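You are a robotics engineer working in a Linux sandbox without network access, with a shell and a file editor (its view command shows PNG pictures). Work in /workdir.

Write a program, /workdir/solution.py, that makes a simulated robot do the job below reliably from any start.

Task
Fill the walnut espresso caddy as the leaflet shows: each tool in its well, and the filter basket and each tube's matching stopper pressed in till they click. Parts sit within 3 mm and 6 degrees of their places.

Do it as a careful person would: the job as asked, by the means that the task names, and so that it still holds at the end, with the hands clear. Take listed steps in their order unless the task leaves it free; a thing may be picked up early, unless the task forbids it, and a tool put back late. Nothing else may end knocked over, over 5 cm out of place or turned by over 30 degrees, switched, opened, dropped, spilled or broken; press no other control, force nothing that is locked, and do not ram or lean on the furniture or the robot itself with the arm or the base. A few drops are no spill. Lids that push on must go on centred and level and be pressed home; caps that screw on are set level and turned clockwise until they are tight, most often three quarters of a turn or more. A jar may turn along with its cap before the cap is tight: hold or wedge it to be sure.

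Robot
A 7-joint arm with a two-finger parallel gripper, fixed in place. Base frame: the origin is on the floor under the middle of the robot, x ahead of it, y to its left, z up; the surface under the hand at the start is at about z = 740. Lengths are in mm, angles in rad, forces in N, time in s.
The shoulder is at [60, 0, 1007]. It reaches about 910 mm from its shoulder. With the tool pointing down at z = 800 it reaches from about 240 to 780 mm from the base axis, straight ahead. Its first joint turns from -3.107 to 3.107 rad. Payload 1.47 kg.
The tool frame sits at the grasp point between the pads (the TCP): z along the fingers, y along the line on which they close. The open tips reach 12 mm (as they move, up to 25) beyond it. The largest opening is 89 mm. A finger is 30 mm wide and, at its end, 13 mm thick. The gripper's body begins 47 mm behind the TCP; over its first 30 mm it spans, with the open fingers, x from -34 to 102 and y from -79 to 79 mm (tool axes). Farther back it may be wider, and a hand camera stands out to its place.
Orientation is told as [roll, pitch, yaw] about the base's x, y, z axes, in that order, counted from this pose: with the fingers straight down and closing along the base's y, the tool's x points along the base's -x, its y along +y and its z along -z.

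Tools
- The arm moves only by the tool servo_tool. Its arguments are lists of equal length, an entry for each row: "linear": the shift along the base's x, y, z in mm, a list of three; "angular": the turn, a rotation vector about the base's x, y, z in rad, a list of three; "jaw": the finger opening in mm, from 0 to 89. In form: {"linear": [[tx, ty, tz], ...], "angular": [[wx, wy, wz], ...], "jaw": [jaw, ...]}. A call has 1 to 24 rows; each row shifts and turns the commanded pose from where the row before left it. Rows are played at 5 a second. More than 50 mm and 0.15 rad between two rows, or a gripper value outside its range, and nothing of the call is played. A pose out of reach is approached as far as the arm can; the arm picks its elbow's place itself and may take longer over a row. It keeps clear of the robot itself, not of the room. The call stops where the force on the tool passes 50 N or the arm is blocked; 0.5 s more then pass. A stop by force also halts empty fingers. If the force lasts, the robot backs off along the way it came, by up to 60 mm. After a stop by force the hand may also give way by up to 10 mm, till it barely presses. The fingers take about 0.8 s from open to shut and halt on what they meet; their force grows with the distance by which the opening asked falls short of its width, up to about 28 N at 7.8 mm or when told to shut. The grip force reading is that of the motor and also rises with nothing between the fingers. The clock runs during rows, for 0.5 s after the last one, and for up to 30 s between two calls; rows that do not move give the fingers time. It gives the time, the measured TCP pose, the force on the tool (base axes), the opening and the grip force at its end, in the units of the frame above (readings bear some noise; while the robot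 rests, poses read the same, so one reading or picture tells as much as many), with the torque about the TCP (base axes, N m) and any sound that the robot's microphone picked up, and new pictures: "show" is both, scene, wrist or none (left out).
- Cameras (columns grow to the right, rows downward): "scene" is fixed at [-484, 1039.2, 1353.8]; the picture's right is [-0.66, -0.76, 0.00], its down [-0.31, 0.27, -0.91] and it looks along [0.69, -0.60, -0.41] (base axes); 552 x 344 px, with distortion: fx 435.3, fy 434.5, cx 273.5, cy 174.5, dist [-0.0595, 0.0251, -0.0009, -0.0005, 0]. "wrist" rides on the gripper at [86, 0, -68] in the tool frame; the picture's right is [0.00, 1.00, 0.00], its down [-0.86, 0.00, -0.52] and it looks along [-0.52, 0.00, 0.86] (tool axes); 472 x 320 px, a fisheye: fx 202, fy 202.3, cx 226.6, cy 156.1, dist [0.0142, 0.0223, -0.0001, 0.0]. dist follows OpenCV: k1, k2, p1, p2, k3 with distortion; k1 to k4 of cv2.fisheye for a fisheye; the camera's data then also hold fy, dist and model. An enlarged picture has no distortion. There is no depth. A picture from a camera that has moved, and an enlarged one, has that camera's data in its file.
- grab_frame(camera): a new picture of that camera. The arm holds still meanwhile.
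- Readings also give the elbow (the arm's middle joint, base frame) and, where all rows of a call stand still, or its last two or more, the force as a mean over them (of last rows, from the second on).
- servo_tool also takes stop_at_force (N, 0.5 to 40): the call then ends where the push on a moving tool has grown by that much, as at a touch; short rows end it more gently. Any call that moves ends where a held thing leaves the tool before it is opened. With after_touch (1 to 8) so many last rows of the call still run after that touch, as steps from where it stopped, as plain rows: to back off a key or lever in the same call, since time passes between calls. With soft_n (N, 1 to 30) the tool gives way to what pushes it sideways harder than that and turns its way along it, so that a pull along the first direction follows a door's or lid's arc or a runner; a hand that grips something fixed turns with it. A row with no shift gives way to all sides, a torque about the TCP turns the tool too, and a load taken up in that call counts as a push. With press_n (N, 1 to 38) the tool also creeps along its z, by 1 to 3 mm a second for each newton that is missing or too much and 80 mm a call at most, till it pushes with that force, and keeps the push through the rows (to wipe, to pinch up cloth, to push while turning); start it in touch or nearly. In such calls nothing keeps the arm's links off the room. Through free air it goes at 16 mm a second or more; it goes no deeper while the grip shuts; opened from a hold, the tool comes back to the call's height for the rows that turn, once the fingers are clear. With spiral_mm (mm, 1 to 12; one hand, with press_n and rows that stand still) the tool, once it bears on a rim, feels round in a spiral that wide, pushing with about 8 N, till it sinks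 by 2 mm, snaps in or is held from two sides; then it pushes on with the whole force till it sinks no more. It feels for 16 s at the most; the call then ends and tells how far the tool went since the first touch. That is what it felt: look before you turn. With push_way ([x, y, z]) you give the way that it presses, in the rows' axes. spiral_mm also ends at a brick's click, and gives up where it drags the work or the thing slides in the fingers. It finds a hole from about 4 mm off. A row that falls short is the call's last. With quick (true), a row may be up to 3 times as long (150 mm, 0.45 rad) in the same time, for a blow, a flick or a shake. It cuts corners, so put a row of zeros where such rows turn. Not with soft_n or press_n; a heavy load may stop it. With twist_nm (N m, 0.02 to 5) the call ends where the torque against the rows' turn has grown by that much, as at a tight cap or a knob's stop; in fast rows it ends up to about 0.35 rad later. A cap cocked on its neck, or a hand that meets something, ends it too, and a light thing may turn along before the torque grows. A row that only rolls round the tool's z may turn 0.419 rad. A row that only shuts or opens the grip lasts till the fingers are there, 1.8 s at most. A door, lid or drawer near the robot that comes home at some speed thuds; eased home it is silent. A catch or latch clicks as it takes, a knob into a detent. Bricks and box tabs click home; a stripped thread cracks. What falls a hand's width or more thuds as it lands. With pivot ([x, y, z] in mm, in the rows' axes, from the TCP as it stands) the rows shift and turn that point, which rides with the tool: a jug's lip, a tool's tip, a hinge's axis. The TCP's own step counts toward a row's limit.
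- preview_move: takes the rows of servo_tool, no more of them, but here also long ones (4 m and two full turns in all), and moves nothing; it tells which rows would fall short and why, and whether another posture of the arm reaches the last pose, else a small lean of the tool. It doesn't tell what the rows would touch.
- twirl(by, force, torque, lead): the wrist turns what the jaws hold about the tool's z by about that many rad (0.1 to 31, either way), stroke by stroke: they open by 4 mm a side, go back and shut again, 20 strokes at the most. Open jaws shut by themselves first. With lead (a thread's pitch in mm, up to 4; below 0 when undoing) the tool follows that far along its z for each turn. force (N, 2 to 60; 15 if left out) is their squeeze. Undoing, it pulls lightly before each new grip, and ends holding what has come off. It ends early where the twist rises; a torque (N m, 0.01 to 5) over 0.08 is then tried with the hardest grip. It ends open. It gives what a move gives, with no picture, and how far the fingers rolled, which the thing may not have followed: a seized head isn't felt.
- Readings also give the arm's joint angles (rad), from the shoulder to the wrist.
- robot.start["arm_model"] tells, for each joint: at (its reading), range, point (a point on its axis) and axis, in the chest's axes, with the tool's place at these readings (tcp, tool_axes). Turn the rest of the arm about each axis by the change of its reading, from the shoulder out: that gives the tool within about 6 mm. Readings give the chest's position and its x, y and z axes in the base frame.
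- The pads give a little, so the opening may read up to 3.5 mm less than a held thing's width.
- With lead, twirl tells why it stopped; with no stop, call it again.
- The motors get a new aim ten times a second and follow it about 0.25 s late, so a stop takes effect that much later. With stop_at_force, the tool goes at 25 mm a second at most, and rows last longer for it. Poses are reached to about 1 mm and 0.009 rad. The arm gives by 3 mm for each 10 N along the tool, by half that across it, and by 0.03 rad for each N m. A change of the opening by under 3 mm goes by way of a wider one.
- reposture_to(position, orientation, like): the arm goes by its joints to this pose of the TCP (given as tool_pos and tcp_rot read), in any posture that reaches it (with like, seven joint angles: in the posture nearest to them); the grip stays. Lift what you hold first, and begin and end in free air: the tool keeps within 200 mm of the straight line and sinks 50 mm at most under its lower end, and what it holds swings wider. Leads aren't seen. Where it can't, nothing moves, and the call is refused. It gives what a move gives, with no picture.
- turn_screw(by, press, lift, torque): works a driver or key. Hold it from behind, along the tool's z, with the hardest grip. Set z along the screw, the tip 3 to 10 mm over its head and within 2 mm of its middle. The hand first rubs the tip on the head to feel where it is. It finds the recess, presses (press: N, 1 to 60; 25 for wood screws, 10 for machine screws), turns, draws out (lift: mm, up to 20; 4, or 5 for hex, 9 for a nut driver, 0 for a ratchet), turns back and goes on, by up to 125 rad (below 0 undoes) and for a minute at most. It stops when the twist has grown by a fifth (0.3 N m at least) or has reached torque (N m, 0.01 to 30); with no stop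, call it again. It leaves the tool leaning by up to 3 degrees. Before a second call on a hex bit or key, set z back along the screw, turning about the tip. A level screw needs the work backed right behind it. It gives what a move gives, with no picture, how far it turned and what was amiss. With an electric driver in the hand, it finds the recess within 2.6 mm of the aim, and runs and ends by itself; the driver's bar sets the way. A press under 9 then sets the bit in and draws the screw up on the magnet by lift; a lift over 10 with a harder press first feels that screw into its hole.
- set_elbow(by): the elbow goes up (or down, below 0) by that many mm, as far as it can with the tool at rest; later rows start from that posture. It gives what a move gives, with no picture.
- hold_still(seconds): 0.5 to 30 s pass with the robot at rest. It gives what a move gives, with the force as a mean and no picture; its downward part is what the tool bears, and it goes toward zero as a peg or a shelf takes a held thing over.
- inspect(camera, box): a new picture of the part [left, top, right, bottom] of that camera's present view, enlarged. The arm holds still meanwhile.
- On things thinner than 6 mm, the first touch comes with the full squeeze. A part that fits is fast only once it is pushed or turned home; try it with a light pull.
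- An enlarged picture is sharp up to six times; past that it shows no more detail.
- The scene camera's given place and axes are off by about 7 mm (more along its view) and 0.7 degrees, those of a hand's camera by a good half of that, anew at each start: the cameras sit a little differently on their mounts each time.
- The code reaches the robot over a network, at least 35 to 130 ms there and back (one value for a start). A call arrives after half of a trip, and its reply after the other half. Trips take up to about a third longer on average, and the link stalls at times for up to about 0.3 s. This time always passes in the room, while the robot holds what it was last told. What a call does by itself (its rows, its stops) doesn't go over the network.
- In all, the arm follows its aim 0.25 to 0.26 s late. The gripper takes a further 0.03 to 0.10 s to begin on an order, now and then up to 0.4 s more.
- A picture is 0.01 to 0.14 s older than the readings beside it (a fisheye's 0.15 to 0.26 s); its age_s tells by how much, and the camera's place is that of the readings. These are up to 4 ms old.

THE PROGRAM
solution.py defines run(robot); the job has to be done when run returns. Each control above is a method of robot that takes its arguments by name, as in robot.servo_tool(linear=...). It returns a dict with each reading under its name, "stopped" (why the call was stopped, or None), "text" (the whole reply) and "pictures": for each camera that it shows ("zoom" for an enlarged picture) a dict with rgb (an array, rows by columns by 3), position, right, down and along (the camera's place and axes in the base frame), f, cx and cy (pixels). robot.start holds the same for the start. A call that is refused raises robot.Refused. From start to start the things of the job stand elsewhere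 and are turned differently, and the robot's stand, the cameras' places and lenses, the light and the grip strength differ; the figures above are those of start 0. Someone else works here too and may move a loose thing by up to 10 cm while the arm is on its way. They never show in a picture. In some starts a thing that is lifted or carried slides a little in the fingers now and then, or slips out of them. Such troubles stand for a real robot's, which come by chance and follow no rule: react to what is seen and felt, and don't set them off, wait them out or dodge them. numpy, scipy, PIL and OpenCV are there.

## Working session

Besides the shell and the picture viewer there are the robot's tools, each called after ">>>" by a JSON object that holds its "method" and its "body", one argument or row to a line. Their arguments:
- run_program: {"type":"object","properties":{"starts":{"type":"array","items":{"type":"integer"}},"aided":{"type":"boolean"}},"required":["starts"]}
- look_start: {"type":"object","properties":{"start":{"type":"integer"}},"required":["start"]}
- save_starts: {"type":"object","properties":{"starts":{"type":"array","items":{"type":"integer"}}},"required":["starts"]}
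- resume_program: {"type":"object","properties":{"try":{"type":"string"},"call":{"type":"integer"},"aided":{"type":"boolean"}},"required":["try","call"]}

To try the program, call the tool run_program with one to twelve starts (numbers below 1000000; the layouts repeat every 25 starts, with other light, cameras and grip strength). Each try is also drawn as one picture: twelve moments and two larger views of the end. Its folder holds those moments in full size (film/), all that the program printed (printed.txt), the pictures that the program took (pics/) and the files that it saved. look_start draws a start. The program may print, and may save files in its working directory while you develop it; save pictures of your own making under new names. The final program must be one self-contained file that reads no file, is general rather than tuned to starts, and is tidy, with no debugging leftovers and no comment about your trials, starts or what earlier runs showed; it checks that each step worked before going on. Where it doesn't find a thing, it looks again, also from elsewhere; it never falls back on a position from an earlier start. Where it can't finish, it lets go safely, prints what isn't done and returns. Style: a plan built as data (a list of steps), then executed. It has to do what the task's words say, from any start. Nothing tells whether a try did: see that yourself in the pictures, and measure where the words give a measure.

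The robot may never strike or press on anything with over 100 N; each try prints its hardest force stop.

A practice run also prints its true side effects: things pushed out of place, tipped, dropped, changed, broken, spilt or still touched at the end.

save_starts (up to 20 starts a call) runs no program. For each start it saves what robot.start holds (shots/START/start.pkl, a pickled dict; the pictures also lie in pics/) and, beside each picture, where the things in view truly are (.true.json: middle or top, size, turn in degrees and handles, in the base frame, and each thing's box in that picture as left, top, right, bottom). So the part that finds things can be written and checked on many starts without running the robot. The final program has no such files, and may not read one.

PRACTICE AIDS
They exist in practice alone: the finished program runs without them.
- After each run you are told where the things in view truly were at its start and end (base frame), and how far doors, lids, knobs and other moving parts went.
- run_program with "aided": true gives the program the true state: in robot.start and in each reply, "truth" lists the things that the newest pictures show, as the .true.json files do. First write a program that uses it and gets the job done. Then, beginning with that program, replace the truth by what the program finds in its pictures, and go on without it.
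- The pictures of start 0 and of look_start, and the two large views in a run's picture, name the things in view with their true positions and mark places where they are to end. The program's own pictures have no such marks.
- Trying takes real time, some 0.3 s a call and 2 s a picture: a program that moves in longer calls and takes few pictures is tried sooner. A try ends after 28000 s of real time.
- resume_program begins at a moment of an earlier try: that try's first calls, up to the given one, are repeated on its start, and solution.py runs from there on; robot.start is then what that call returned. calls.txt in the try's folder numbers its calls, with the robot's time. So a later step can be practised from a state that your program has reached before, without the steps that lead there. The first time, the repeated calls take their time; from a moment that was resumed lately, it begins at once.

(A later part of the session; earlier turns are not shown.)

View /workdir/v/a.png

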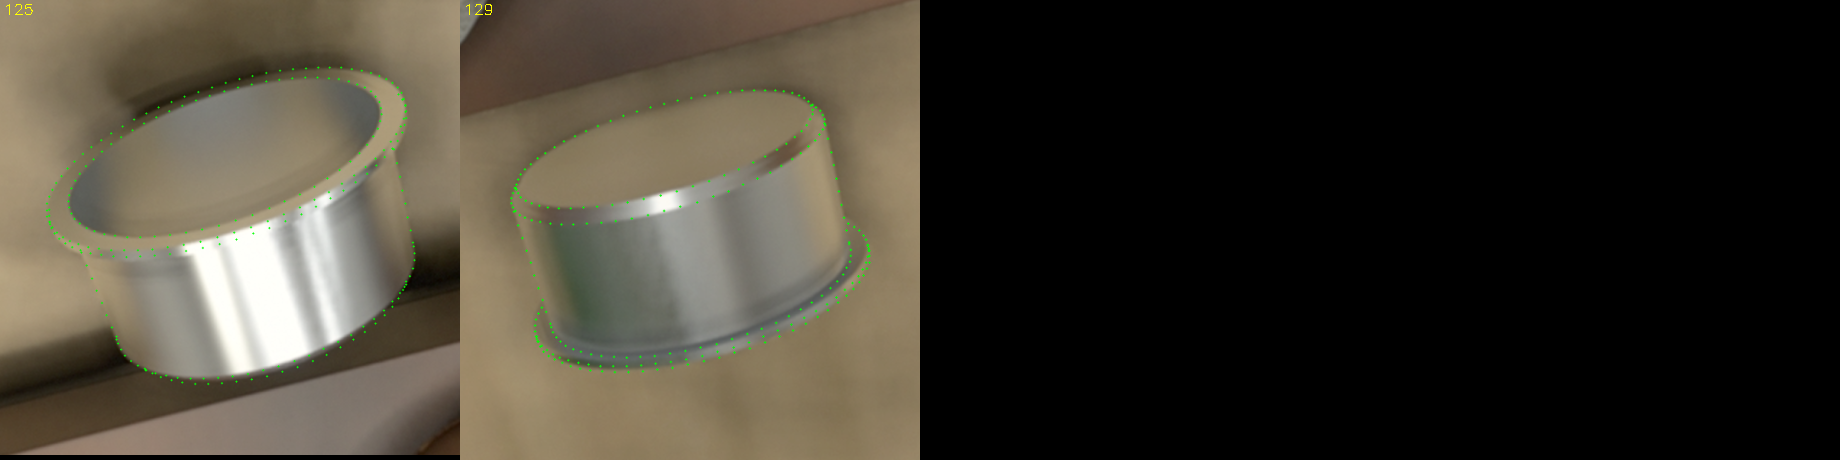

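```bash
cd /workdir; wc -l src/*; cat src/g_fit.py
```

```text
   87 src/a_base.py
   75 src/b_model.py
  134 src/c_view.py
   74 src/d_caddy.py
  166 src/e_shape.py
  112 src/f_colour.py
  170 src/g_fit.py
  152 src/h_arm.py
   78 src/i_room.py
  188 src/j_parts.py
  449 src/k_job.py
   25 src/l_plan.py
 1710 total
def fit_edges(views, shape, T, reaches, hidden=None, slack=(2, 2, 2, 0.08, 0.08, 0.08, 0.15), axes=np.eye(3), way=None):
    """Fits a part's edges. Gives its pose and their support; with a way, that of the edges which lie across it.

    Slack tells how freely the part shifts along and turns about the axes, and how much thicker or thinner than
    its shape it may look, which must not pass for a change of distance.
    """
    stiffness, strayed, support = 1 / np.square(slack), np.zeros(7), 0.0
    for reach in reaches:
        middle, rows = apply(T, shape.middle), []
        for view in views:
            points, tangents = shape.outline(T, view.eye)
            keep = view.shows(points, 8)
            if hidden:
                keep &= ~hidden(view.eye, points)
            if keep.sum() < 8:
                continue
            points = points[keep]
            normals, offsets, strength, pixel = view.edge_profiles(points, tangents[keep], reach)
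            outward = unit(np.cross(np.cross(T[:3, 2], points - T[:3, 3]), T[:3, 2]))
            jacobian = np.c_[normals @ axes, np.cross(points - middle, normals) @ axes, (normals * outward).sum(1)]
            rows.append((jacobian, *edge_peaks(offsets, strength), np.full(len(normals), pixel)))
        if not rows:
            return T, 0.0
        jacobian, *peaks = map(np.concatenate, zip(*rows))
        step, explained = solve_edges(jacobian, *peaks, reach / 5, stiffness, strayed)
        T = shifted(turned(T, axes @ step[3:6], middle), axes @ step[:3])
        strayed[:6] += step[:6]
        support = np.average(explained, weights=None if way is None else (jacobian[:, :3] @ axes.T @ way) ** 2 + 0.01)
    return T, support


def resting(shape, caddy, tried):
    """A stack of poses, each lowered or raised till the part touches the ground."""
    points = apply(tried, np.vstack([shape.hull, shape.points[::4]]))
    return shifted(tried, np.outer((ground(caddy, points) - points[..., 2]).max(1), UP))


def attitudes(shape):
    """Rotations that sample the ways in which a part may rest."""
    if shape.round:
        return euler("xyz", [(0, tilt, heading) for tilt in (0, 20, 40, 60, 78, 95, 120, 160, 180) for heading in
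                             np.linspace(0, 360, 1 + int(23 * np.sin(np.radians(tilt))), endpoint=False)])
    return euler("xyz", [(roll, -5, heading) for roll in (0, 180) for heading in range(0, 360, 8)])


SURE, FAIR, LIKELY, FAINT = 0.55, 0.45, 0.35, 0.23  # merits of sightings


@dataclass
class Sighting:
    """A part's pose, how well its colours and edges there agree with the pictures, and the share of it under ground."""
    pose: np.ndarray
    colour: float
    edges: float
    sunk: float

    @property
    def merit(self):
        return self.edges + 0.5 * min(self.colour, 0.5) - self.sunk - 0.05 * (self.pose[2, 2] < -0.5)


def judge(evidence, shape, T, reaches, hidden):
    """Fits a part's edges from a rough pose, in the sharpest views of it."""
    middle = apply(T, shape.middle)
    views = sorted((view for view in evidence.views if view.frames(middle, 15)),
                   key=lambda view: np.linalg.norm(middle - view.eye) / view.focal)[:4]
    T, edges = fit_edges(views, shape, T, reaches, hidden)
    points = apply(T, shape.points)
    floor, top = ground(evidence.caddy, points), evidence.caddy[2, 3]
    total, area = evidence.score(shape, T[None], 5000, (points[:, 2] > top) | (floor < top + BOARD_TOP + 1))
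    colour = max(total[0] / (area[0] + 1e-6), 0 if shape.mirror else -1)
    edges *= len(views) / max(len(views), len(evidence.views[:2]))
    return Sighting(T, colour, edges, np.mean(points[:, 2] < floor - 4))


def ranked(sightings):
    return sorted(sightings, key=lambda sighting: -sighting.merit)


def search(evidence, shape, region, places, seeds, hints, hidden):
    """Sightings of a part in a region, best first. It tries the hints, so many places, and so many attitudes at each."""
    caddy, turns, rough = evidence.caddy, attitudes(shape), []
    pointing, turning = (turns[:, :, 2], (0.15, 0.15, 0.15)) if shape.round else (turns[:, :, 0], (0.04, 0.04, 0.12))
    for place in evidence.peaks(shape, region, places):
        tried = resting(shape, caddy, poses(place - turns @ shape.patch, turns))
        total = evidence.score(shape, tried)[0] - 1e9 * (turns[:, 2, 2] < -0.7)
        if shape.round:
            total[0] = np.inf
        for _ in range(seeds):
            best = total.argmax()
            total[pointing @ pointing[best] > 0.7] = -np.inf
            rough.append(evidence.climb(shape, tried[best], 3 + shape.reach / 8, turning,
                                        lambda nearby: resting(shape, caddy, nearby)))
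    rough = distinct(shape, [T for T, colour, _ in sorted(rough, key=lambda found: -found[2]) if colour > -0.2], 5)
    reaches = (5, 3, 2) if shape.round else (9, 6, 4, 2)
    sightings = [judge(evidence, shape, T, reaches, hidden) for T in [*hints, *rough[:max(places, seeds)]]]
    for change in look_alikes(shape) if sightings else ():
        sightings.append(judge(evidence, shape, ranked(sightings)[0].pose @ change, reaches, hidden))
    if shape.mirror and sightings and ranked(sightings)[0].merit < SURE:
        tried = poses(apply(ranked(sightings)[0].pose, shape.middle) - turns @ shape.middle, turns)
        sightings += [judge(evidence, shape, T, (9, 6, 4, 2), hidden) for T in tried[::2]]
    return ranked(sightings)


def look_alikes(shape):
    """Changes of a part's pose that leave it looking much the same: reversals, and shifts along its length."""
    over, length = (np.pi, 0, 0), UP if shape.round else np.array([1.0, 0, 0])
    return [turned(np.eye(4), over if shape.round else UP * np.pi, shape.patch), turned(np.eye(4), over, shape.middle),
            pose(8 * length), pose(-8 * length)]


def gap(shape, A, B):
    """How far apart two poses of a part are, at the worst of its ends."""
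    ends = np.array([(0, 0, 0), (0, 0, shape.height)] if shape.round else shape.hull)
    return np.linalg.norm(apply(A, ends) - apply(B, ends), axis=1).max()


def distinct(shape, tried, spacing):
    """The poses, without those that lie close to an earlier one."""
    kept = []
    for T in tried:
        if all(gap(shape, T, other) > spacing for other in kept):
            kept.append(T)
    return kept


def steadied(shape, T):
    """A fitted pose, set exactly upright if it nearly is."""
    if not shape.round or angle(T[:3, 2], UP) > 0.07:
        return T
    return turned(T, np.cross(T[:3, 2], UP), apply(T, shape.middle))


def fit_held(view, part, hold, hidden):
    """The pose of a part between the fingers, and its support. It is as it was held unless it clearly slid or swung."""
    across = view.tool[:3, 1]
    level = unit(np.cross(across, UP))
    axes = np.c_[level, across, np.cross(level, across)]
    expected, pads = view.tool @ inverse(hold), apply(view.tool, UP * (fingertip(part.width) - 8))
    best = (-np.inf, expected, 0.0)
    for swings, slides, play, doubt in (([0], range(0, 31, 3), 0.012, 0), (np.arange(-1.5, 1.6, 0.1), (0, 5, 10), 0.04, 0.2)):
        for swing, slide in product(swings, slides):
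            T = shifted(turned(expected, across * swing, pads), -axes[:, 2] * slide)
            slack = (0.5 + 0.05 * slide, 0.25, 1, 0.007, play, 0.007, 0.4)
            T, support = fit_edges([view], part.shape, T, (2.5, 1.5, 1.2), hidden, slack, axes, axes[:, 2])
            best = max(best, (support - doubt - min(0.02 * slide, 0.15), T, support), key=lambda found: found[0])
        if best[2] > LIKELY:
            break
    _, T, support = best
    aside, _, rise = (apply(T, part.shape.middle) - apply(expected, part.shape.middle)) @ axes
    if abs(aside) > 1.8 or abs(difference(expected, T)[1] @ across) > 0.045:
        return T, support
    return shifted(expected, axes[:, 2] * rise * (abs(rise) > 2)), support


def find_scenery(views, caddy):
    """The leaflet and the cloth, which stand behind the board, each with its pose if it is seen."""
    evidence, found = Evidence(views, caddy, [caddy_block(caddy)]), []
    for shape, headings in ((LEAFLET, np.arange(-0.5, 0.51, 0.05)), (CLOTH, [0])):
        tried = np.array([caddy @ pose((x, y, TABLE_TOP), UP * heading) for heading in headings
                          for x in range(-450, 451, 45) for y in range(230, 460, 8)])
        T, colour, _ = evidence.climb(shape, tried[evidence.score(shape, tried)[0].argmax()], 15, (0, 0, 0.06))
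        if shape is LEAFLET:
            T = fit_edges(views, shape, T, (12, 8, 4), slack=(8, 8, 1e-3, 1e-5, 1e-5, 0.04, 0.15))[0]
        if colour > -0.2:
            found.append((shape, T))
            evidence.explain([apply(T, shape.hull)])
    return found
```

```bash
cd /workdir; cat src/i_room.py; cat r7.py; echo ------; cat r8.py; echo -----; cat q5.py
```

```text
# ---------------------------------------------------------------------------------------------------- the room to move in

def box_points(boxes, pitch):
    """Points all over the faces of boxes."""
    points = []
    for box in boxes:
        ticks = [np.linspace(low, high, 2 + int((high - low) / pitch)) for low, high in box]
        grid = np.array(np.meshgrid(*ticks)).reshape(3, -1).T
        points.append(grid[(grid[..., None] == np.array(box)).any((1, 2))])
    return np.vstack(points)


def hand_points(*openings):
    fingers = [box_points(finger_boxes(min(opening, JAW_OPEN)), 11) for opening in openings]
    return np.vstack([*fingers, box_points(HAND_BOXES[:-1], 15), box_points(HAND_BOXES[-1:], 33)])


def post(x, y, radius, top):
    return ring(radius, top, 20) + (x, y, 0)


# The board with its rings, brush holder and cradle, and the caddy with its pins, in the caddy's frame.
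FIXTURES = [box_corners([(middle - half, middle + half) for middle, half in zip(BOARD_MIDDLE, BOARD_HALF)]
                        + [(TABLE_TOP, BOARD_TOP)]),
            *[post(x, 167, 19, BOARD_TOP + 13) for x in (-125, -65, -5)], post(55, 167, 14, BOARD_TOP + 21),
            box_corners([(228, 240), (53, 91), (BOARD_TOP, BOARD_TOP + 14)]),
            caddy_block(np.eye(4)), post(20, -19, 3, 16), post(20, -51, 3, 16)]


class Relief:
    """Height maps of all that stands on the table, widened by each of several margins."""
    MARGINS = (1, 3, 6, 10, 16, 25)
    CORNER, SIZE = np.array([-750, -600, 0]), (1500, 1200)

    def __init__(self, caddy, slabs):
        self.frame = caddy @ pose(self.CORNER)
        self.maps = np.full((len(self.MARGINS), *self.SIZE[::-1]), TABLE_TOP, np.float32)
        local = [apply(inverse(self.frame), slab) for slab in slabs] + [slab - self.CORNER for slab in FIXTURES]
        for slab in sorted(local, key=lambda points: points[:, 2].max()):
            hull, top = cv2.convexHull(np.round(slab[:, :2] * 4).astype(np.int32)), float(slab[:, 2].max())
            for heights, margin in zip(self.maps, self.MARGINS):
                cv2.fillConvexPoly(heights, hull, top, shift=2)
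                cv2.polylines(heights, [hull], True, top, 2 * margin - 1, shift=2)

    def gaps(self, frames, points, maps=slice(None)):
        """For each map and frame: how high the lowest of the frame's points is over the map."""
        local = (inverse(self.frame) @ frames)[:, :3].astype(np.float32)
        x, y, z = (local[..., :3] @ np.float32(points).T + local[..., 3:]).swapaxes(0, 1)
        column, row = (np.clip(v + 0.5, 0, size - 1).astype(np.int32) for v, size in zip((x, y), self.SIZE))
        cell = row * self.SIZE[0] + column
        return np.array([(z - heights.ravel()[cell]).min(1) for heights in self.maps[maps]])

    def tightness(self, tools, points):
        """How tight a place each pose is for these points of the tool: infinite where they would touch."""
        gaps = self.gaps(tools, points)
        sideways = np.take(self.MARGINS, (gaps[1:] > 0).sum(0))
        return np.where(gaps[0] > 1.4, 4 / sideways + 1.5 / np.maximum(gaps[0], 1.4), np.inf)

    def hides(self, eye, points):
        """Which points cannot be seen from the eye."""
        path = points[:, None] + unit(eye - points)[:, None] * np.arange(1.5, 130, 3)[:, None]
        x, y, z = np.moveaxis(apply(inverse(self.frame), path), -1, 0)
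        column, row = (np.clip(v + 0.5, 0, size - 1).astype(int) for v, size in zip((x, y), self.SIZE))
        return (z < self.maps[0, row, column] - 0.5).any(1)

    def free_spots(self, shoulder, radius, count):
        """The roomiest places on the board, favouring those at an easy distance from the shoulder."""
        room = cv2.distanceTransform(np.uint8(abs(self.maps[0] - BOARD_TOP) < 0.1), cv2.DIST_L2, 5)
        rows, columns = np.nonzero(room > radius)
        spots = apply(self.frame, np.c_[columns, rows, np.full(len(rows), BOARD_TOP)])
        merit = np.minimum(room[rows, columns], radius + 45) - 0.2 * abs(np.hypot(*(spots - shoulder).T[:2]) - 440)
        for _ in range(count):
            if np.isfinite(merit).any():
                spot = spots[merit.argmax()]
                merit[np.linalg.norm(spots - spot, axis=1) < 70] = -np.inf
                yield spot


from q5 import *
import sys
def test(s,name,lo,hi,reaches,n=4):
    d=glob.glob(f'runs/*_start{s}')[-1]; R=records(d); k=0
    for f in fits(d):
        if f['kind']=='seek' and f['name']==PARTS[name].kind and lo<=f['views'][-1][0]<=hi and len(f['views'])==2:
            V=views(d,f,sol)
            if V[0].focal<330: continue
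            j=mk(d,f['extra'],order[:order.index(name)]); shape=PARTS[name].shape; ev=j.evidence(V); hid=j.relief(name).hides
            t=time.time(); turns=attitudes(shape); m=apply(f['T'],shape.middle)
            r=ranked([judge(ev,shape,T,reaches,hid) for T in poses(m-turns@shape.middle,turns)])
            tr=[x for x in R[V[-1].n][2]['truth'] if 'filter basket' in x['name']][0]
            print(s,V[-1].n,len(turns),'start off',m-tr['centre'],'%.0fs'%(time.time()-t),[('%.0f'%np.linalg.norm(apply(x.pose,shape.middle)-tr['centre']),'t%.0f c%.2f e%.2f m%.2f'%(np.degrees(angle(x.pose[:3,2],UP)),x.colour,x.edges,x.merit)) for x in r[:3]])
            k+=1
            if k>=n: return
re=eval(sys.argv[1])
test(261,'basket',830,1000,re,6); test(290,'basket',594,700,re,6)
------
from q5 import *
from m1 import draw
from show import sheet
name='basket'; ims=[]
for s,c in ((1339,120),(1346,129)):
  d=glob.glob(f'runs/*_start{s}')[-1]; R=records(d)
  for f in fits(d):
    if f['kind']=='seek' and f['name']==name and f['views'][-1][0]==c:
        V=views(d,f,sol)
        j=mk(d,f['extra'],['portafilter']); shape=PARTS[name].shape; ev=j.evidence(V); hid=j.relief(name).hides
        turns=attitudes(shape); tr=[x for x in R[V[-1].n][2]['truth'] if 'filter basket' in x['name']][0]; m=np.array(tr['centre']); print(tr, apply(inverse(j.caddy),m), apply(inverse(j.caddy)@f['T'],shape.middle))
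        r=sorted([judge(ev,shape,T,(9,6,4,2),hid) for T in poses(m-turns@shape.middle,turns)],key=lambda x:-x.edges)
        print([('%.0f'%np.linalg.norm(apply(x.pose,shape.middle)-m),'t%.0f c%.2f e%.2f s%.2f'%(np.degrees(angle(x.pose[:3,2],UP)),x.colour,x.edges,x.sunk)) for x in r[:6]])
        ims+=[draw(v,shape,r[0].pose) for v in V]
sheet(ims,4,'v/a.png')
-----
from sol import *
import sol,time
from replay import *
from k4 import FR
np.set_printoptions(precision=1,linewidth=200,suppress=True)
order=[n for a,n in FILLING if a=='seat']
def mk(d,cad,seated):
    j=Job(FR); j.caddy=cad; j.seated=set(seated); return j
def show(j,r): return ' | '.join('%s t%.0f c%.2f e%.2f m%.2f'%((inverse(j.caddy)@s.pose)[:3,3],np.degrees(angle(s.pose[:3,2],UP)),s.colour,s.edges,s.merit) for s in r[:2])
def redo(s,name,lo,hi,upto=None,**kw):
    d=glob.glob(f'runs/*_start{s}')[-1]; k=0
    for f in fits(d):
        if f['kind']=='seek' and f['name']==PARTS[name].kind and lo<=f['views'][-1][0]<=hi:
            j=mk(d,f['extra'],order[:order.index(upto or name)]); V=views(d,f,sol); t=time.time()
            x,y,_=apply(inverse(j.caddy)@f['T'],PARTS[name].shape.patch)
            if len(V)>2: r=j.seek(name,j.evidence(V,j.known()),((-560, 480), (-150, 400)),6,3); kind='survey'
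            elif V[0].focal>330: r=j.seek(name,j.evidence(V),((x-30,x+30),(y-30,y+30)),2,4,**kw); kind='close'
            else: r=j.seek(name,j.evidence(V,j.known()),((x-140,x+140),(y-140,y+140)),3,3); kind='wide'
            print(s,name,V[-1].n,kind,'%.0f'%V[0].focal,show(j,r),'%.1fs'%(time.time()-t))
if __name__=='__main__':
    redo(253,'teal tube',110,195); redo(263,'teal tube',110,195); redo(245,'brush',446,530); redo(255,'yellow stopper',280,300)
```

```bash
cd /workdir; cat src/k_job.py src/l_plan.py
```

```text
# ---------------------------------------------------------------------------------------------------- the job

FREE_HEIGHT = BOARD_TOP + 125  # over the caddy's top: the empty hand passes here over any part, seen or not
VIEW_TURNS = euler("zyz", list(product(range(0, 360, 45), (0, 12, 24, 36, 48), range(0, 360, 30))))


class Job:
    """What is known of the scene, and the steps of the work."""

    def __init__(self, robot):
        self.arm = Arm(robot)
        self.shoulder = self.arm.chain.shoulder
        self.caddy = self.ahead(0)
        self.scenery, self.loose, self.seated, self.clicked = [], {}, set(), set()
        self.held = self.hold = self.origin = None
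        self.caddy_views = []
        self.survey_shifts = cycle((0, 50, -50))

    # ------------------------------------------------------------------------------------------------ getting about

    def ahead(self, bearing):
        """A frame on the table at an easy reach."""
        return pose((*self.shoulder[:2], CADDY_HEIGHT), UP * (bearing - np.pi / 2)) @ pose((0, 420, 0))

    def known(self, without=None):
        """The poses of the parts in the scene, leaving out the named one and what sits in it."""
        seats = {name: PARTS[name].seat(self.caddy) for name in self.seated}
        return {name: T for name, T in {**self.loose, **seats}.items()
                if name != without and not (PARTS[name].carrier == without and PARTS[name].sits(self.caddy, T))}

    def relief(self, without=None, leeway=0):
        """All that is in the hand's way. With leeway, it may brush that far into the leaflet or the cloth."""
        slabs = [post(*self.shoulder[:2], 90, self.shoulder[2] - 20)]
        slabs += [apply(T, slab) for name, T in self.known(without).items() for slab in PARTS[name].shape.slabs]
        slabs += [apply(T, slab + np.clip(slab.mean(0) - slab, -leeway, leeway))
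                  for shape, T in self.scenery for slab in shape.slabs]
        return Relief(self.caddy, slabs)

    def planner(self, name, leeway=0):
        return Planner(PARTS[name], self.arm.chain, self.caddy, self.relief(name, leeway))

    def moving_points(self):
        """Points of the hand and of what it holds, in the tool's frame."""
        load = [apply(inverse(self.hold), PARTS[self.held].shape.points)] if self.held else []
        return np.vstack([hand_points(self.arm.opening), *load])

    def travel(self, goal):
        """Goes to a pose from above, crossing at the lowest height that is clear."""
        arm, relief, points = self.arm, self.relief(), self.moving_points()
        floor = self.caddy[2, 3] + (TABLE_TOP if self.held else FREE_HEIGHT)
        height, lack = min(arm.aim[2, 3], goal[2, 3]), 0
        for _ in range(25):
            height += lack + 2 * (lack > 0)
            ends = lifted(np.array([arm.aim, goal]), height)
            joints, awkward = arm.chain.solve(ends)
            path = arm.chain.forward(np.linspace(*joints, 40))[0]
            lack = max(18 - relief.gaps(path, points, [-1]).min(), floor - apply(path, points)[..., 2].min())
            if lack <= 0:
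                break
        if lack > 0 or not np.isfinite(awkward[1]):
            raise Trouble("there is no clear way there")
        if height > arm.aim[2, 3]:
            arm.move(ends[0], 15)
        arm.swing(ends[1], joints[1])
        if height > goal[2, 3]:
            among_things = apply(goal, points)[:, 2].min() < self.caddy[2, 3] + FREE_HEIGHT
            arm.move(goal, 15, **{"stop_at_force": 8} if among_things else {})
        if np.linalg.norm(difference(arm.tool, goal)[0]) > 5:
            raise Trouble("the arm fell short")

    def face(self, target, wish, distance, relief, sideways=(0, 0, 0), apart_from=None):
        """Brings the camera to see the target from about the wished direction, with the hand over all parts."""
        directions, turns = VIEW_TURNS[:, :, 2], VIEW_TURNS @ DOWNWARD @ euler("y", 17)
        tools = poses(target + distance * directions - turns @ self.arm.camera.mount[:3, 3], turns)
        points = self.moving_points()
        extra = np.maximum(self.caddy[2, 3] + FREE_HEIGHT + 8 - apply(tools, points)[..., 2].min(1), 0) / directions[:, 2]
        tools = shifted(tools, extra[:, None] * directions)
        joints, cost = self.arm.chain.solve(tools)
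        cost += 12 * (1 - directions @ unit(wish)) + 2 * (1 + turns[:, 2, 2]) - 2 * turns[:, :, 0] @ sideways
        cost += extra / 60 + 0.1 * abs(joints - self.arm.joints).sum(1)
        cost += 3 * (relief.gaps(poses(target, VIEW_TURNS), np.outer(range(15, 130, 5), UP), [1])[0] < 0)
        if apart_from is not None:
            cost += 60 * np.maximum(directions @ unit(apart_from - target) - 0.78, 0)
        cost[relief.gaps(tools, points, [-1])[0] < 25] = np.inf
        for _ in range(3 if np.isfinite(cost).any() else 0):
            with suppress(Trouble):
                return self.travel(tools[cost.argmin()])
            cost += 20 * (np.linalg.norm(joints - joints[cost.argmin()], axis=1) < 1)
        raise Trouble("the place cannot be brought into view")

    # ------------------------------------------------------------------------------------------------ looking

    def look(self, target, radius):
        """A view of the scene, in which a held part is masked."""
        view = self.arm.look(target, radius)
        if self.held:
            view.mask(apply(view.tool @ inverse(self.hold), PARTS[self.held].shape.hull))
        return view

    def view_caddy(self, guess):
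        """Spots the caddy somewhere about a guessed pose, and gives four closer views of it."""
        self.caddy = guess
        for distance, radius in ((430, 750), (350, 330)):
            self.face(self.caddy[:3, 3], UP, distance, self.relief(), self.caddy[:3, 1])
            self.caddy = spot_caddy(self.look(self.caddy[:3, 3], radius))
        middle, axes, relief, views = self.caddy[:3, 3], self.caddy[:3, :3], self.relief(), []
        for wish, sideways in (((-4, -1), (1, 0)), ((4, -1), (-1, 0)), ((4, 2), (0.6, 0.8)), ((-4, 4), (-0.6, 0.8))):
            self.face(middle, axes @ (*wish, 10), 300, relief, axes[:, :2] @ sideways)
            views.append(self.look(middle, 165))
        return views

    def find_caddy(self):
        """Finds the caddy, and calibrates the camera on it."""
        camera, mount, before = self.arm.camera, self.arm.camera.mount, self.caddy
        for guess in (before, *map(self.ahead, (-0.6, 0.6, 0, -1.2, 1.2))):
            with suppress(Trouble):
                views = self.view_caddy(guess)
                caddy, support = fit_caddy(views, self.caddy, (12, 8, 5, 3, 2, 1.5, 1.5), self.relief().hides, True)
                if support and support > 0.3:
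                    self.caddy, self.caddy_views = caddy, views
                    camera.white = board_colour(views, caddy)
                    return
            camera.mount = mount
        self.caddy = before
        raise Trouble("the caddy is not in sight")

    def refit_caddy(self, views):
        """Follows the caddy's small shifts, as far as the views show it, and finds it anew after a large one."""
        caddy, support = fit_caddy(views, self.caddy, (4, 2.5, 1.5, 1.2), self.relief().hides)
        if support is not None and support < FAINT:
            self.find_caddy()
            raise Trouble("the caddy had to be found anew")
        self.caddy = caddy

    def evidence(self, views, explained=()):
        """What the views show, leaving out the named parts."""
        scenery = [apply(T, shape.hull) for shape, T in self.scenery]
        evidence, known = Evidence(views, self.caddy, [caddy_block(self.caddy), *scenery]), self.known()
        evidence.explain([apply(known[name], PARTS[name].shape.hull) for name in explained])
        return evidence

    def seek(self, name, evidence, region, places, seeds, hints=()):
        """Sightings of a part, best first, without those that lie within another part."""
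        part = PARTS[name]
        others = [(PARTS[other].shape, T) for other, T in self.known(name).items() if other != part.carrier]
        found = search(evidence, part.shape, region, places, seeds, hints, self.relief(name).hides)
        return [sighting for sighting in found
                if not any(shape.contains(T, apply(sighting.pose, part.shape.middle)) for shape, T in others)]

    def recheck(self, name, evidence):
        """The sighting of a part at its known pose."""
        return judge(evidence, PARTS[name].shape, self.known()[name], (3, 2, 1.5), self.relief(name).hides)

    def survey(self, bar=SURE):
        """Looks over the whole board and the table round it, and finds every part that is not seated or held."""
        relief, views = self.relief(), []
        columns = np.linspace(-410, 320, 6) + next(self.survey_shifts)
        for x, y in [*product(columns, [-25]), *product(columns[::-1], [175])]:
            target = apply(self.caddy, (x, y, BOARD_TOP))
            with suppress(Trouble):
                self.face(target, self.caddy[:3, :3] @ (-x / 3000, -0.12, 1), 330, relief)
                views.append(self.look(target, 200))
        if self.caddy_views:
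            self.caddy = fit_caddy(self.caddy_views + views, self.caddy, (3, 2, 1.5, 1.2), relief.hides, True)[0]
            self.caddy_views = []
        self.scenery = self.scenery or find_scenery(views, self.caddy)
        evidence = self.evidence(views)
        self.loose = {name: T for name, T in self.loose.items() if self.recheck(name, evidence).merit > SURE}
        evidence = self.evidence(views, self.known())
        evidence.explain([caddy_block(self.caddy)])
        for places in (3, 6):
            doubtful = {}
            for name in [name for name in SEARCH_ORDER if name not in self.known() and name != self.held]:
                found = self.seek(name, evidence, ((-560, 480), (-150, 400)), places, 3)
                if found and found[0].merit > SURE + 0.1:
                    self.loose[name] = steadied(PARTS[name].shape, found[0].pose)
                    evidence.explain([apply(found[0].pose, PARTS[name].shape.hull)])
                else:
                    doubtful[name] = distinct(PARTS[name].shape, [s.pose for s in found if s.merit > LIKELY], 40)
            for name, candidates in doubtful.items():
                any(self.track(name, T, bar) for T in candidates[:3])
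            evidence = self.evidence(views, self.known())

    def view_twice(self, target, radius, relief):
        """The close and the wide views of a place from two sides."""
        across, close, wide = unit(np.cross(UP, target - self.shoulder)), [], []
        across *= np.sign(np.dot(across, self.arm.tool[:3, 3] - target) + 1e-6)
        for side in (1, -1):
            self.face(target, UP + 0.45 * side * across, 220, relief, apart_from=close[0].eye if close else None)
            close.append(self.look(target, radius))
            wide.append(self.look(target, 200))
        return close, wide

    def track(self, name, T, bar=SURE):
        """Looks for a part at or near T and notes its pose. Gives the close and the wide views, if it is seen."""
        part, shape = PARTS[name], PARTS[name].shape
        self.loose[name] = T
        for _ in range(3):
            middle = apply(T, shape.middle)
            try:
                close, wide = self.view_twice(middle, shape.reach + 25, self.relief(name))
            except Trouble:
                break
            if part.sits(self.caddy, T):
                self.refit_caddy(wide)
                sighting = self.recheck(name, self.evidence(close))
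                if part.seen_seated(self.caddy, sighting):
                    self.loose[name] = sighting.pose
                    return close, wide
            x, y, _ = apply(inverse(self.caddy) @ T, shape.patch)
            found = self.seek(name, self.evidence(close), ((x - 30, x + 30), (y - 30, y + 30)), 2, 4, [T])
            if not found or found[0].merit < bar:
                evidence = self.evidence(wide, self.known(name))
                found = self.seek(name, evidence, ((x - 140, x + 140), (y - 140, y + 140)), 3, 3)
            elif np.linalg.norm(apply(found[0].pose, shape.middle) - middle) < 18:
                self.loose[name] = steadied(shape, found[0].pose)
                return close, wide
            if not found or found[0].merit < LIKELY:
                break
            T = self.loose[name] = found[0].pose
        del self.loose[name]
        return None

    def locate(self, name):
        """Finds a part where it was, else by a new survey or in its seat. Gives the close and the wide views, if seen."""
        for where, bar in (("as known", SURE), ("anywhere", SURE), ("in its seat", FAIR), ("anywhere", FAIR)):
            if where == "anywhere":
                self.survey(bar)
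            T = PARTS[name].seat(self.caddy) if where == "in its seat" else self.loose.get(name)
            views = T is not None and self.track(name, T, bar)
            if views:
                return views
        return None

    def watch(self, views, without):
        """Follows up the loose parts that the views no longer show where they were."""
        evidence = self.evidence(views)
        for name, T in list(self.loose.items()):
            in_view = all(view.shows(apply(T, PARTS[name].shape.hull), 8).mean() > 0.8 for view in views)
            if name != without and in_view and self.recheck(name, evidence).merit < LIKELY and not self.track(name, T):
                return self.survey()

    # ------------------------------------------------------------------------------------------------ handling

    def gripping(self):
        return PARTS[self.held].fills(self.arm.opening, 4)

    def check_hold(self, radius=0):
        """Measures how the part sits in the fingers. Gives the view, with the part masked."""
        part = PARTS[self.held]
        middle = apply(self.arm.tool @ inverse(self.hold), part.shape.middle)
        view = self.arm.look(middle, max(part.shape.reach + 20, radius))
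        if not self.gripping():
            raise Trouble("it slipped out of the fingers")
        T, support = fit_held(view, part, self.hold, self.relief().hides)
        if support < FAINT:
            raise Trouble("it is not seen between the fingers")
        self.hold = inverse(T) @ view.tool
        view.mask(apply(T, part.shape.hull))
        return view

    def last_look(self, name, relief):
        """Checks from just over a part that it has not moved. Gives the view in a list, unless the part is hidden."""
        shape, T = PARTS[name].shape, self.loose[name]
        middle = apply(T, shape.middle)
        view, points = self.look(middle, shape.reach + 25), apply(T, shape.points)
        if np.mean(view.shows(points) & ~relief.hides(view.eye, points)) < 0.5:
            return []
        sighting = self.recheck(name, self.evidence([view]))
        aside = np.cross(apply(sighting.pose, shape.middle) - middle, unit(middle - view.eye))
        if sighting.merit < LIKELY or np.linalg.norm(aside) > 2.5:
            raise Trouble("it is no longer where it was")
        return [view]

    def pick(self, name, views, troubles):
        """Grips a part and lifts it. After troubles it tries other ways."""
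        part, shape, arm, T = PARTS[name], PARTS[name].shape, self.arm, self.loose[name]
        planner = self.planner(name, 5 * troubles)
        hold, tool = planner.pick(T, troubles)
        height = apply(T, shape.hull)[:, 2].max() + 30 - apply(tool, hand_points(part.width))[:, 2].min()
        arm.grip(part.taking[0])
        self.travel(shifted(tool, height * unit(UP - tool[2, 1] * tool[:3, 1])))
        views = views + self.last_look(name, planner.relief)
        exact = steadied(shape, fit_edges(views, shape, T, (2, 1.5), planner.relief.hides)[0])
        tool = exact @ inverse(T) @ tool
        arm.slide(tool, 2.5, stop_at_force=5)
        if np.linalg.norm(difference(arm.tool, tool)[0]) > 3.5:
            raise Trouble("the fingers met something on their way")
        arm.grip(0)
        if not part.fills(arm.opening, 3):
            raise Trouble("the fingers did not shut on it")
        shift, turn = difference(np.eye(4), inverse(tool) @ arm.tool)
        missed = pose(shift * (1, 0, 1), turn * (0, 1, 0))  # the pads centre the part and square it up
        self.held, self.hold, self.origin = name, hold @ missed, tool @ inverse(hold)
        del self.loose[name]
        arm.move(shifted(arm.aim, UP * 30), 6)
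        self.check_hold()

    def put(self, seat=True):
        """Takes the held part to its seat, or to a free place if this hold does not allow that, and lets it go."""
        part = PARTS[self.held]
        for _ in range(4):
            planned = self.hold
            _, tool, final = self.planner(self.held).destination(planned[None], np.zeros(1), seat)
            place = inverse(self.caddy) @ shifted(tool @ inverse(planned), -UP * part.spare * final)
            self.travel(shifted(tool, UP * (part.entry * final + 22)))
            view = self.check_hold(80 * final)
            if gap(part.shape, inverse(planned), inverse(self.hold)) > 4:
                continue
            if not final:
                return self.set_down(self.caddy @ place)
            self.refit_caddy([view])
            if self.insert(shifted(self.caddy @ place @ self.hold, UP * part.spare)):
                return self.release(self.caddy @ place)
        raise Trouble("it does not go into its place")

    def set_down(self, T):
        """Lowers the held part to the pose T, or on till it touches, and lets it go."""
        for height, step in ((6, 2), (-8, 0.6), (-40, 1.3)):
            if not self.arm.slide(shifted(T @ self.hold, UP * height), step, stop_at_force=2.5):
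                break
        self.release(T)

    def insert(self, goal):
        """Lowers the held part into its hole, feeling for the way if it is caught. Tells whether it went in."""
        arm, entry = self.arm, PARTS[self.held].entry

        def short():
            return arm.tool[2, 3] - goal[2, 3]

        arm.sounds = ""
        arm.move(shifted(goal, UP * (entry + 5)), 4, stop_at_force=5)
        for beyond, force in ((4, 5), (16, 7)):
            if not arm.slide(shifted(goal, -UP * beyond), 1, stop_at_force=force) and short() < 3:
                break
        if short() >= 3 and self.gripping():
            arm.feel_in(8)
        self.listen(self.held)
        return short() < 0.45 * entry or self.held in self.clicked or not self.gripping()

    def listen(self, name):
        if "snap" in self.arm.sounds:
            self.clicked.add(name)
        self.arm.sounds = ""

    def release(self, T):
        self.arm.grip(PARTS[self.held].leaving[1])
        self.loose[self.held], self.held = T, None

    def let_go(self):
        """After trouble: frees the fingers. What they still hold is set down at a free place or where it came from."""
        arm = self.arm
        arm.rest()
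        if self.held and self.gripping():
            places = [self.origin]
            with suppress(Trouble):
                tool = self.planner(self.held).destination(self.hold[None], np.zeros(1), seat=False)[1]
                places.insert(0, tool @ inverse(self.hold))
            for T in places:
                with suppress(Trouble):
                    self.travel(shifted(T @ self.hold, UP * 35))
                    return self.set_down(T)
        if self.held:
            below = resting(PARTS[self.held].shape, self.caddy, (arm.tool @ inverse(self.hold))[None])[0]
            (self.set_down if self.gripping() else self.release)(below)
        elif arm.jaw == 0:
            arm.grip(arm.opening + 11)

    def clear_beside(self, name):
        """Sets aside the loose part that is nearest to the named one, if it is near enough to be in the hand's way."""
        distances = {other: np.linalg.norm((T - self.loose[name])[:2, 3]) for other, T in self.loose.items() if other != name}
        nearest = min(distances, key=distances.get, default=None)
        views = nearest and distances[nearest] < 130 and self.track(nearest, self.loose[nearest])
        if views:
            self.pick(nearest, views[0], 0)
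            self.put(seat=False)

    # ------------------------------------------------------------------------------------------------ the steps

    def seat(self, name):
        """Moves a part till it is seen in its seat."""
        part, troubles, blocked = PARTS[name], 0, False
        if part.carrier and part.carrier not in self.seated:
            raise Trouble(f"the {part.carrier} is not in place")
        for _ in range(14):
            try:
                if blocked and troubles % 2 and name in self.loose:
                    self.clear_beside(name)
                views, blocked = self.locate(name), False
                if not views or troubles > 7:
                    break
                close, wide = views
                if part.sits(self.caddy, self.loose[name]):
                    del self.loose[name]
                    self.seated.add(name)
                    return
                self.clicked.discard(name)
                self.watch(wide, name)
                if name in self.loose:
                    self.pick(name, close, troubles)
                    self.put()
            except Trouble as trouble:
                print(f"{name}: {trouble}")
                troubles, blocked = troubles + 1, isinstance(trouble, Blocked)
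                self.let_go()
        raise Trouble("it could not be seated" if name in self.loose else "it is not to be seen")

    def press(self, name):
        """Presses a seated part with the finger tips till it clicks."""
        arm, part = self.arm, PARTS[name]
        if name not in self.seated:
            raise Trouble("it is not in its seat")
        for force in (20, 26, 32):
            self.listen(name)
            if name in self.clicked:
                return
            tool = self.planner(name).thumb(part.seat(self.caddy))
            arm.grip(part.thumb)
            self.travel(tool)
            arm.slide(shifted(tool, -UP * (7 + force * GIVE[2])), 0.8, stop_at_force=force)
            arm.move(shifted(tool, UP * 15), 5)
        self.listen(name)
        if name not in self.clicked:
            raise Trouble("it did not click")

    def review(self):
        """Looks the caddy over, and forgets the seat of any part that is not seen in it."""
        relief, views = self.relief(), []
        for x, side in ((-85, -1), (-85, 1), (80, -1), (80, 1)):
            target = apply(self.caddy, (x, 0, 15))
            self.face(target, self.caddy[:3, :3] @ (0.4 * side, -0.15, 1), 260, relief)
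            views.append(self.look(target, 115))
        self.refit_caddy(views)
        evidence = self.evidence(views)
        for name in sorted(self.seated):
            if not PARTS[name].seen_seated(self.caddy, self.recheck(name, evidence)):
                self.loose[name] = PARTS[name].seat(self.caddy)
                self.seated.remove(name)

    def withdraw(self):
        self.let_go()
        self.arm.grip(JAW_OPEN if self.arm.tool[2, 3] > self.caddy[2, 3] + FREE_HEIGHT else self.arm.jaw)
        self.face(self.caddy[:3, 3], UP, 380, self.relief())

    def is_done(self, step):
        action, *name = step
        return action in ("seat", "press") and name[0] in self.seated and (action == "seat" or name[0] in self.clicked)


# ---------------------------------------------------------------------------------------------------- the plan

FILLING = [
    *[("seat", f"{colour} tube") for colour in COLOURS],
    *[(action, f"{colour} stopper") for colour in COLOURS for action in ("seat", "press")],
    *[("seat", name) for name in ("brush", "cup", "inner glass", "outer glass", "tamper", "leveller", "portafilter")],
    ("seat", "basket"), ("press", "basket"),
]
# The second pass only repeats what the review found wanting.
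PLAN = [("find_caddy",), ("survey",), *FILLING, ("review",), *FILLING, ("withdraw",)]


def run(robot):
    job = Job(robot)
    for step in PLAN:
        if job.is_done(step):
            continue
        try:
            getattr(job, step[0])(*step[1:])
        except Trouble as trouble:
            print(f"{' '.join(step)}: {trouble}")
            if step[0] == "find_caddy":
                break
    left = [" ".join(step) for step in FILLING if not job.is_done(step)]
    print(f"Not done: {', '.join(left)}." if left else "The caddy is filled.")
```

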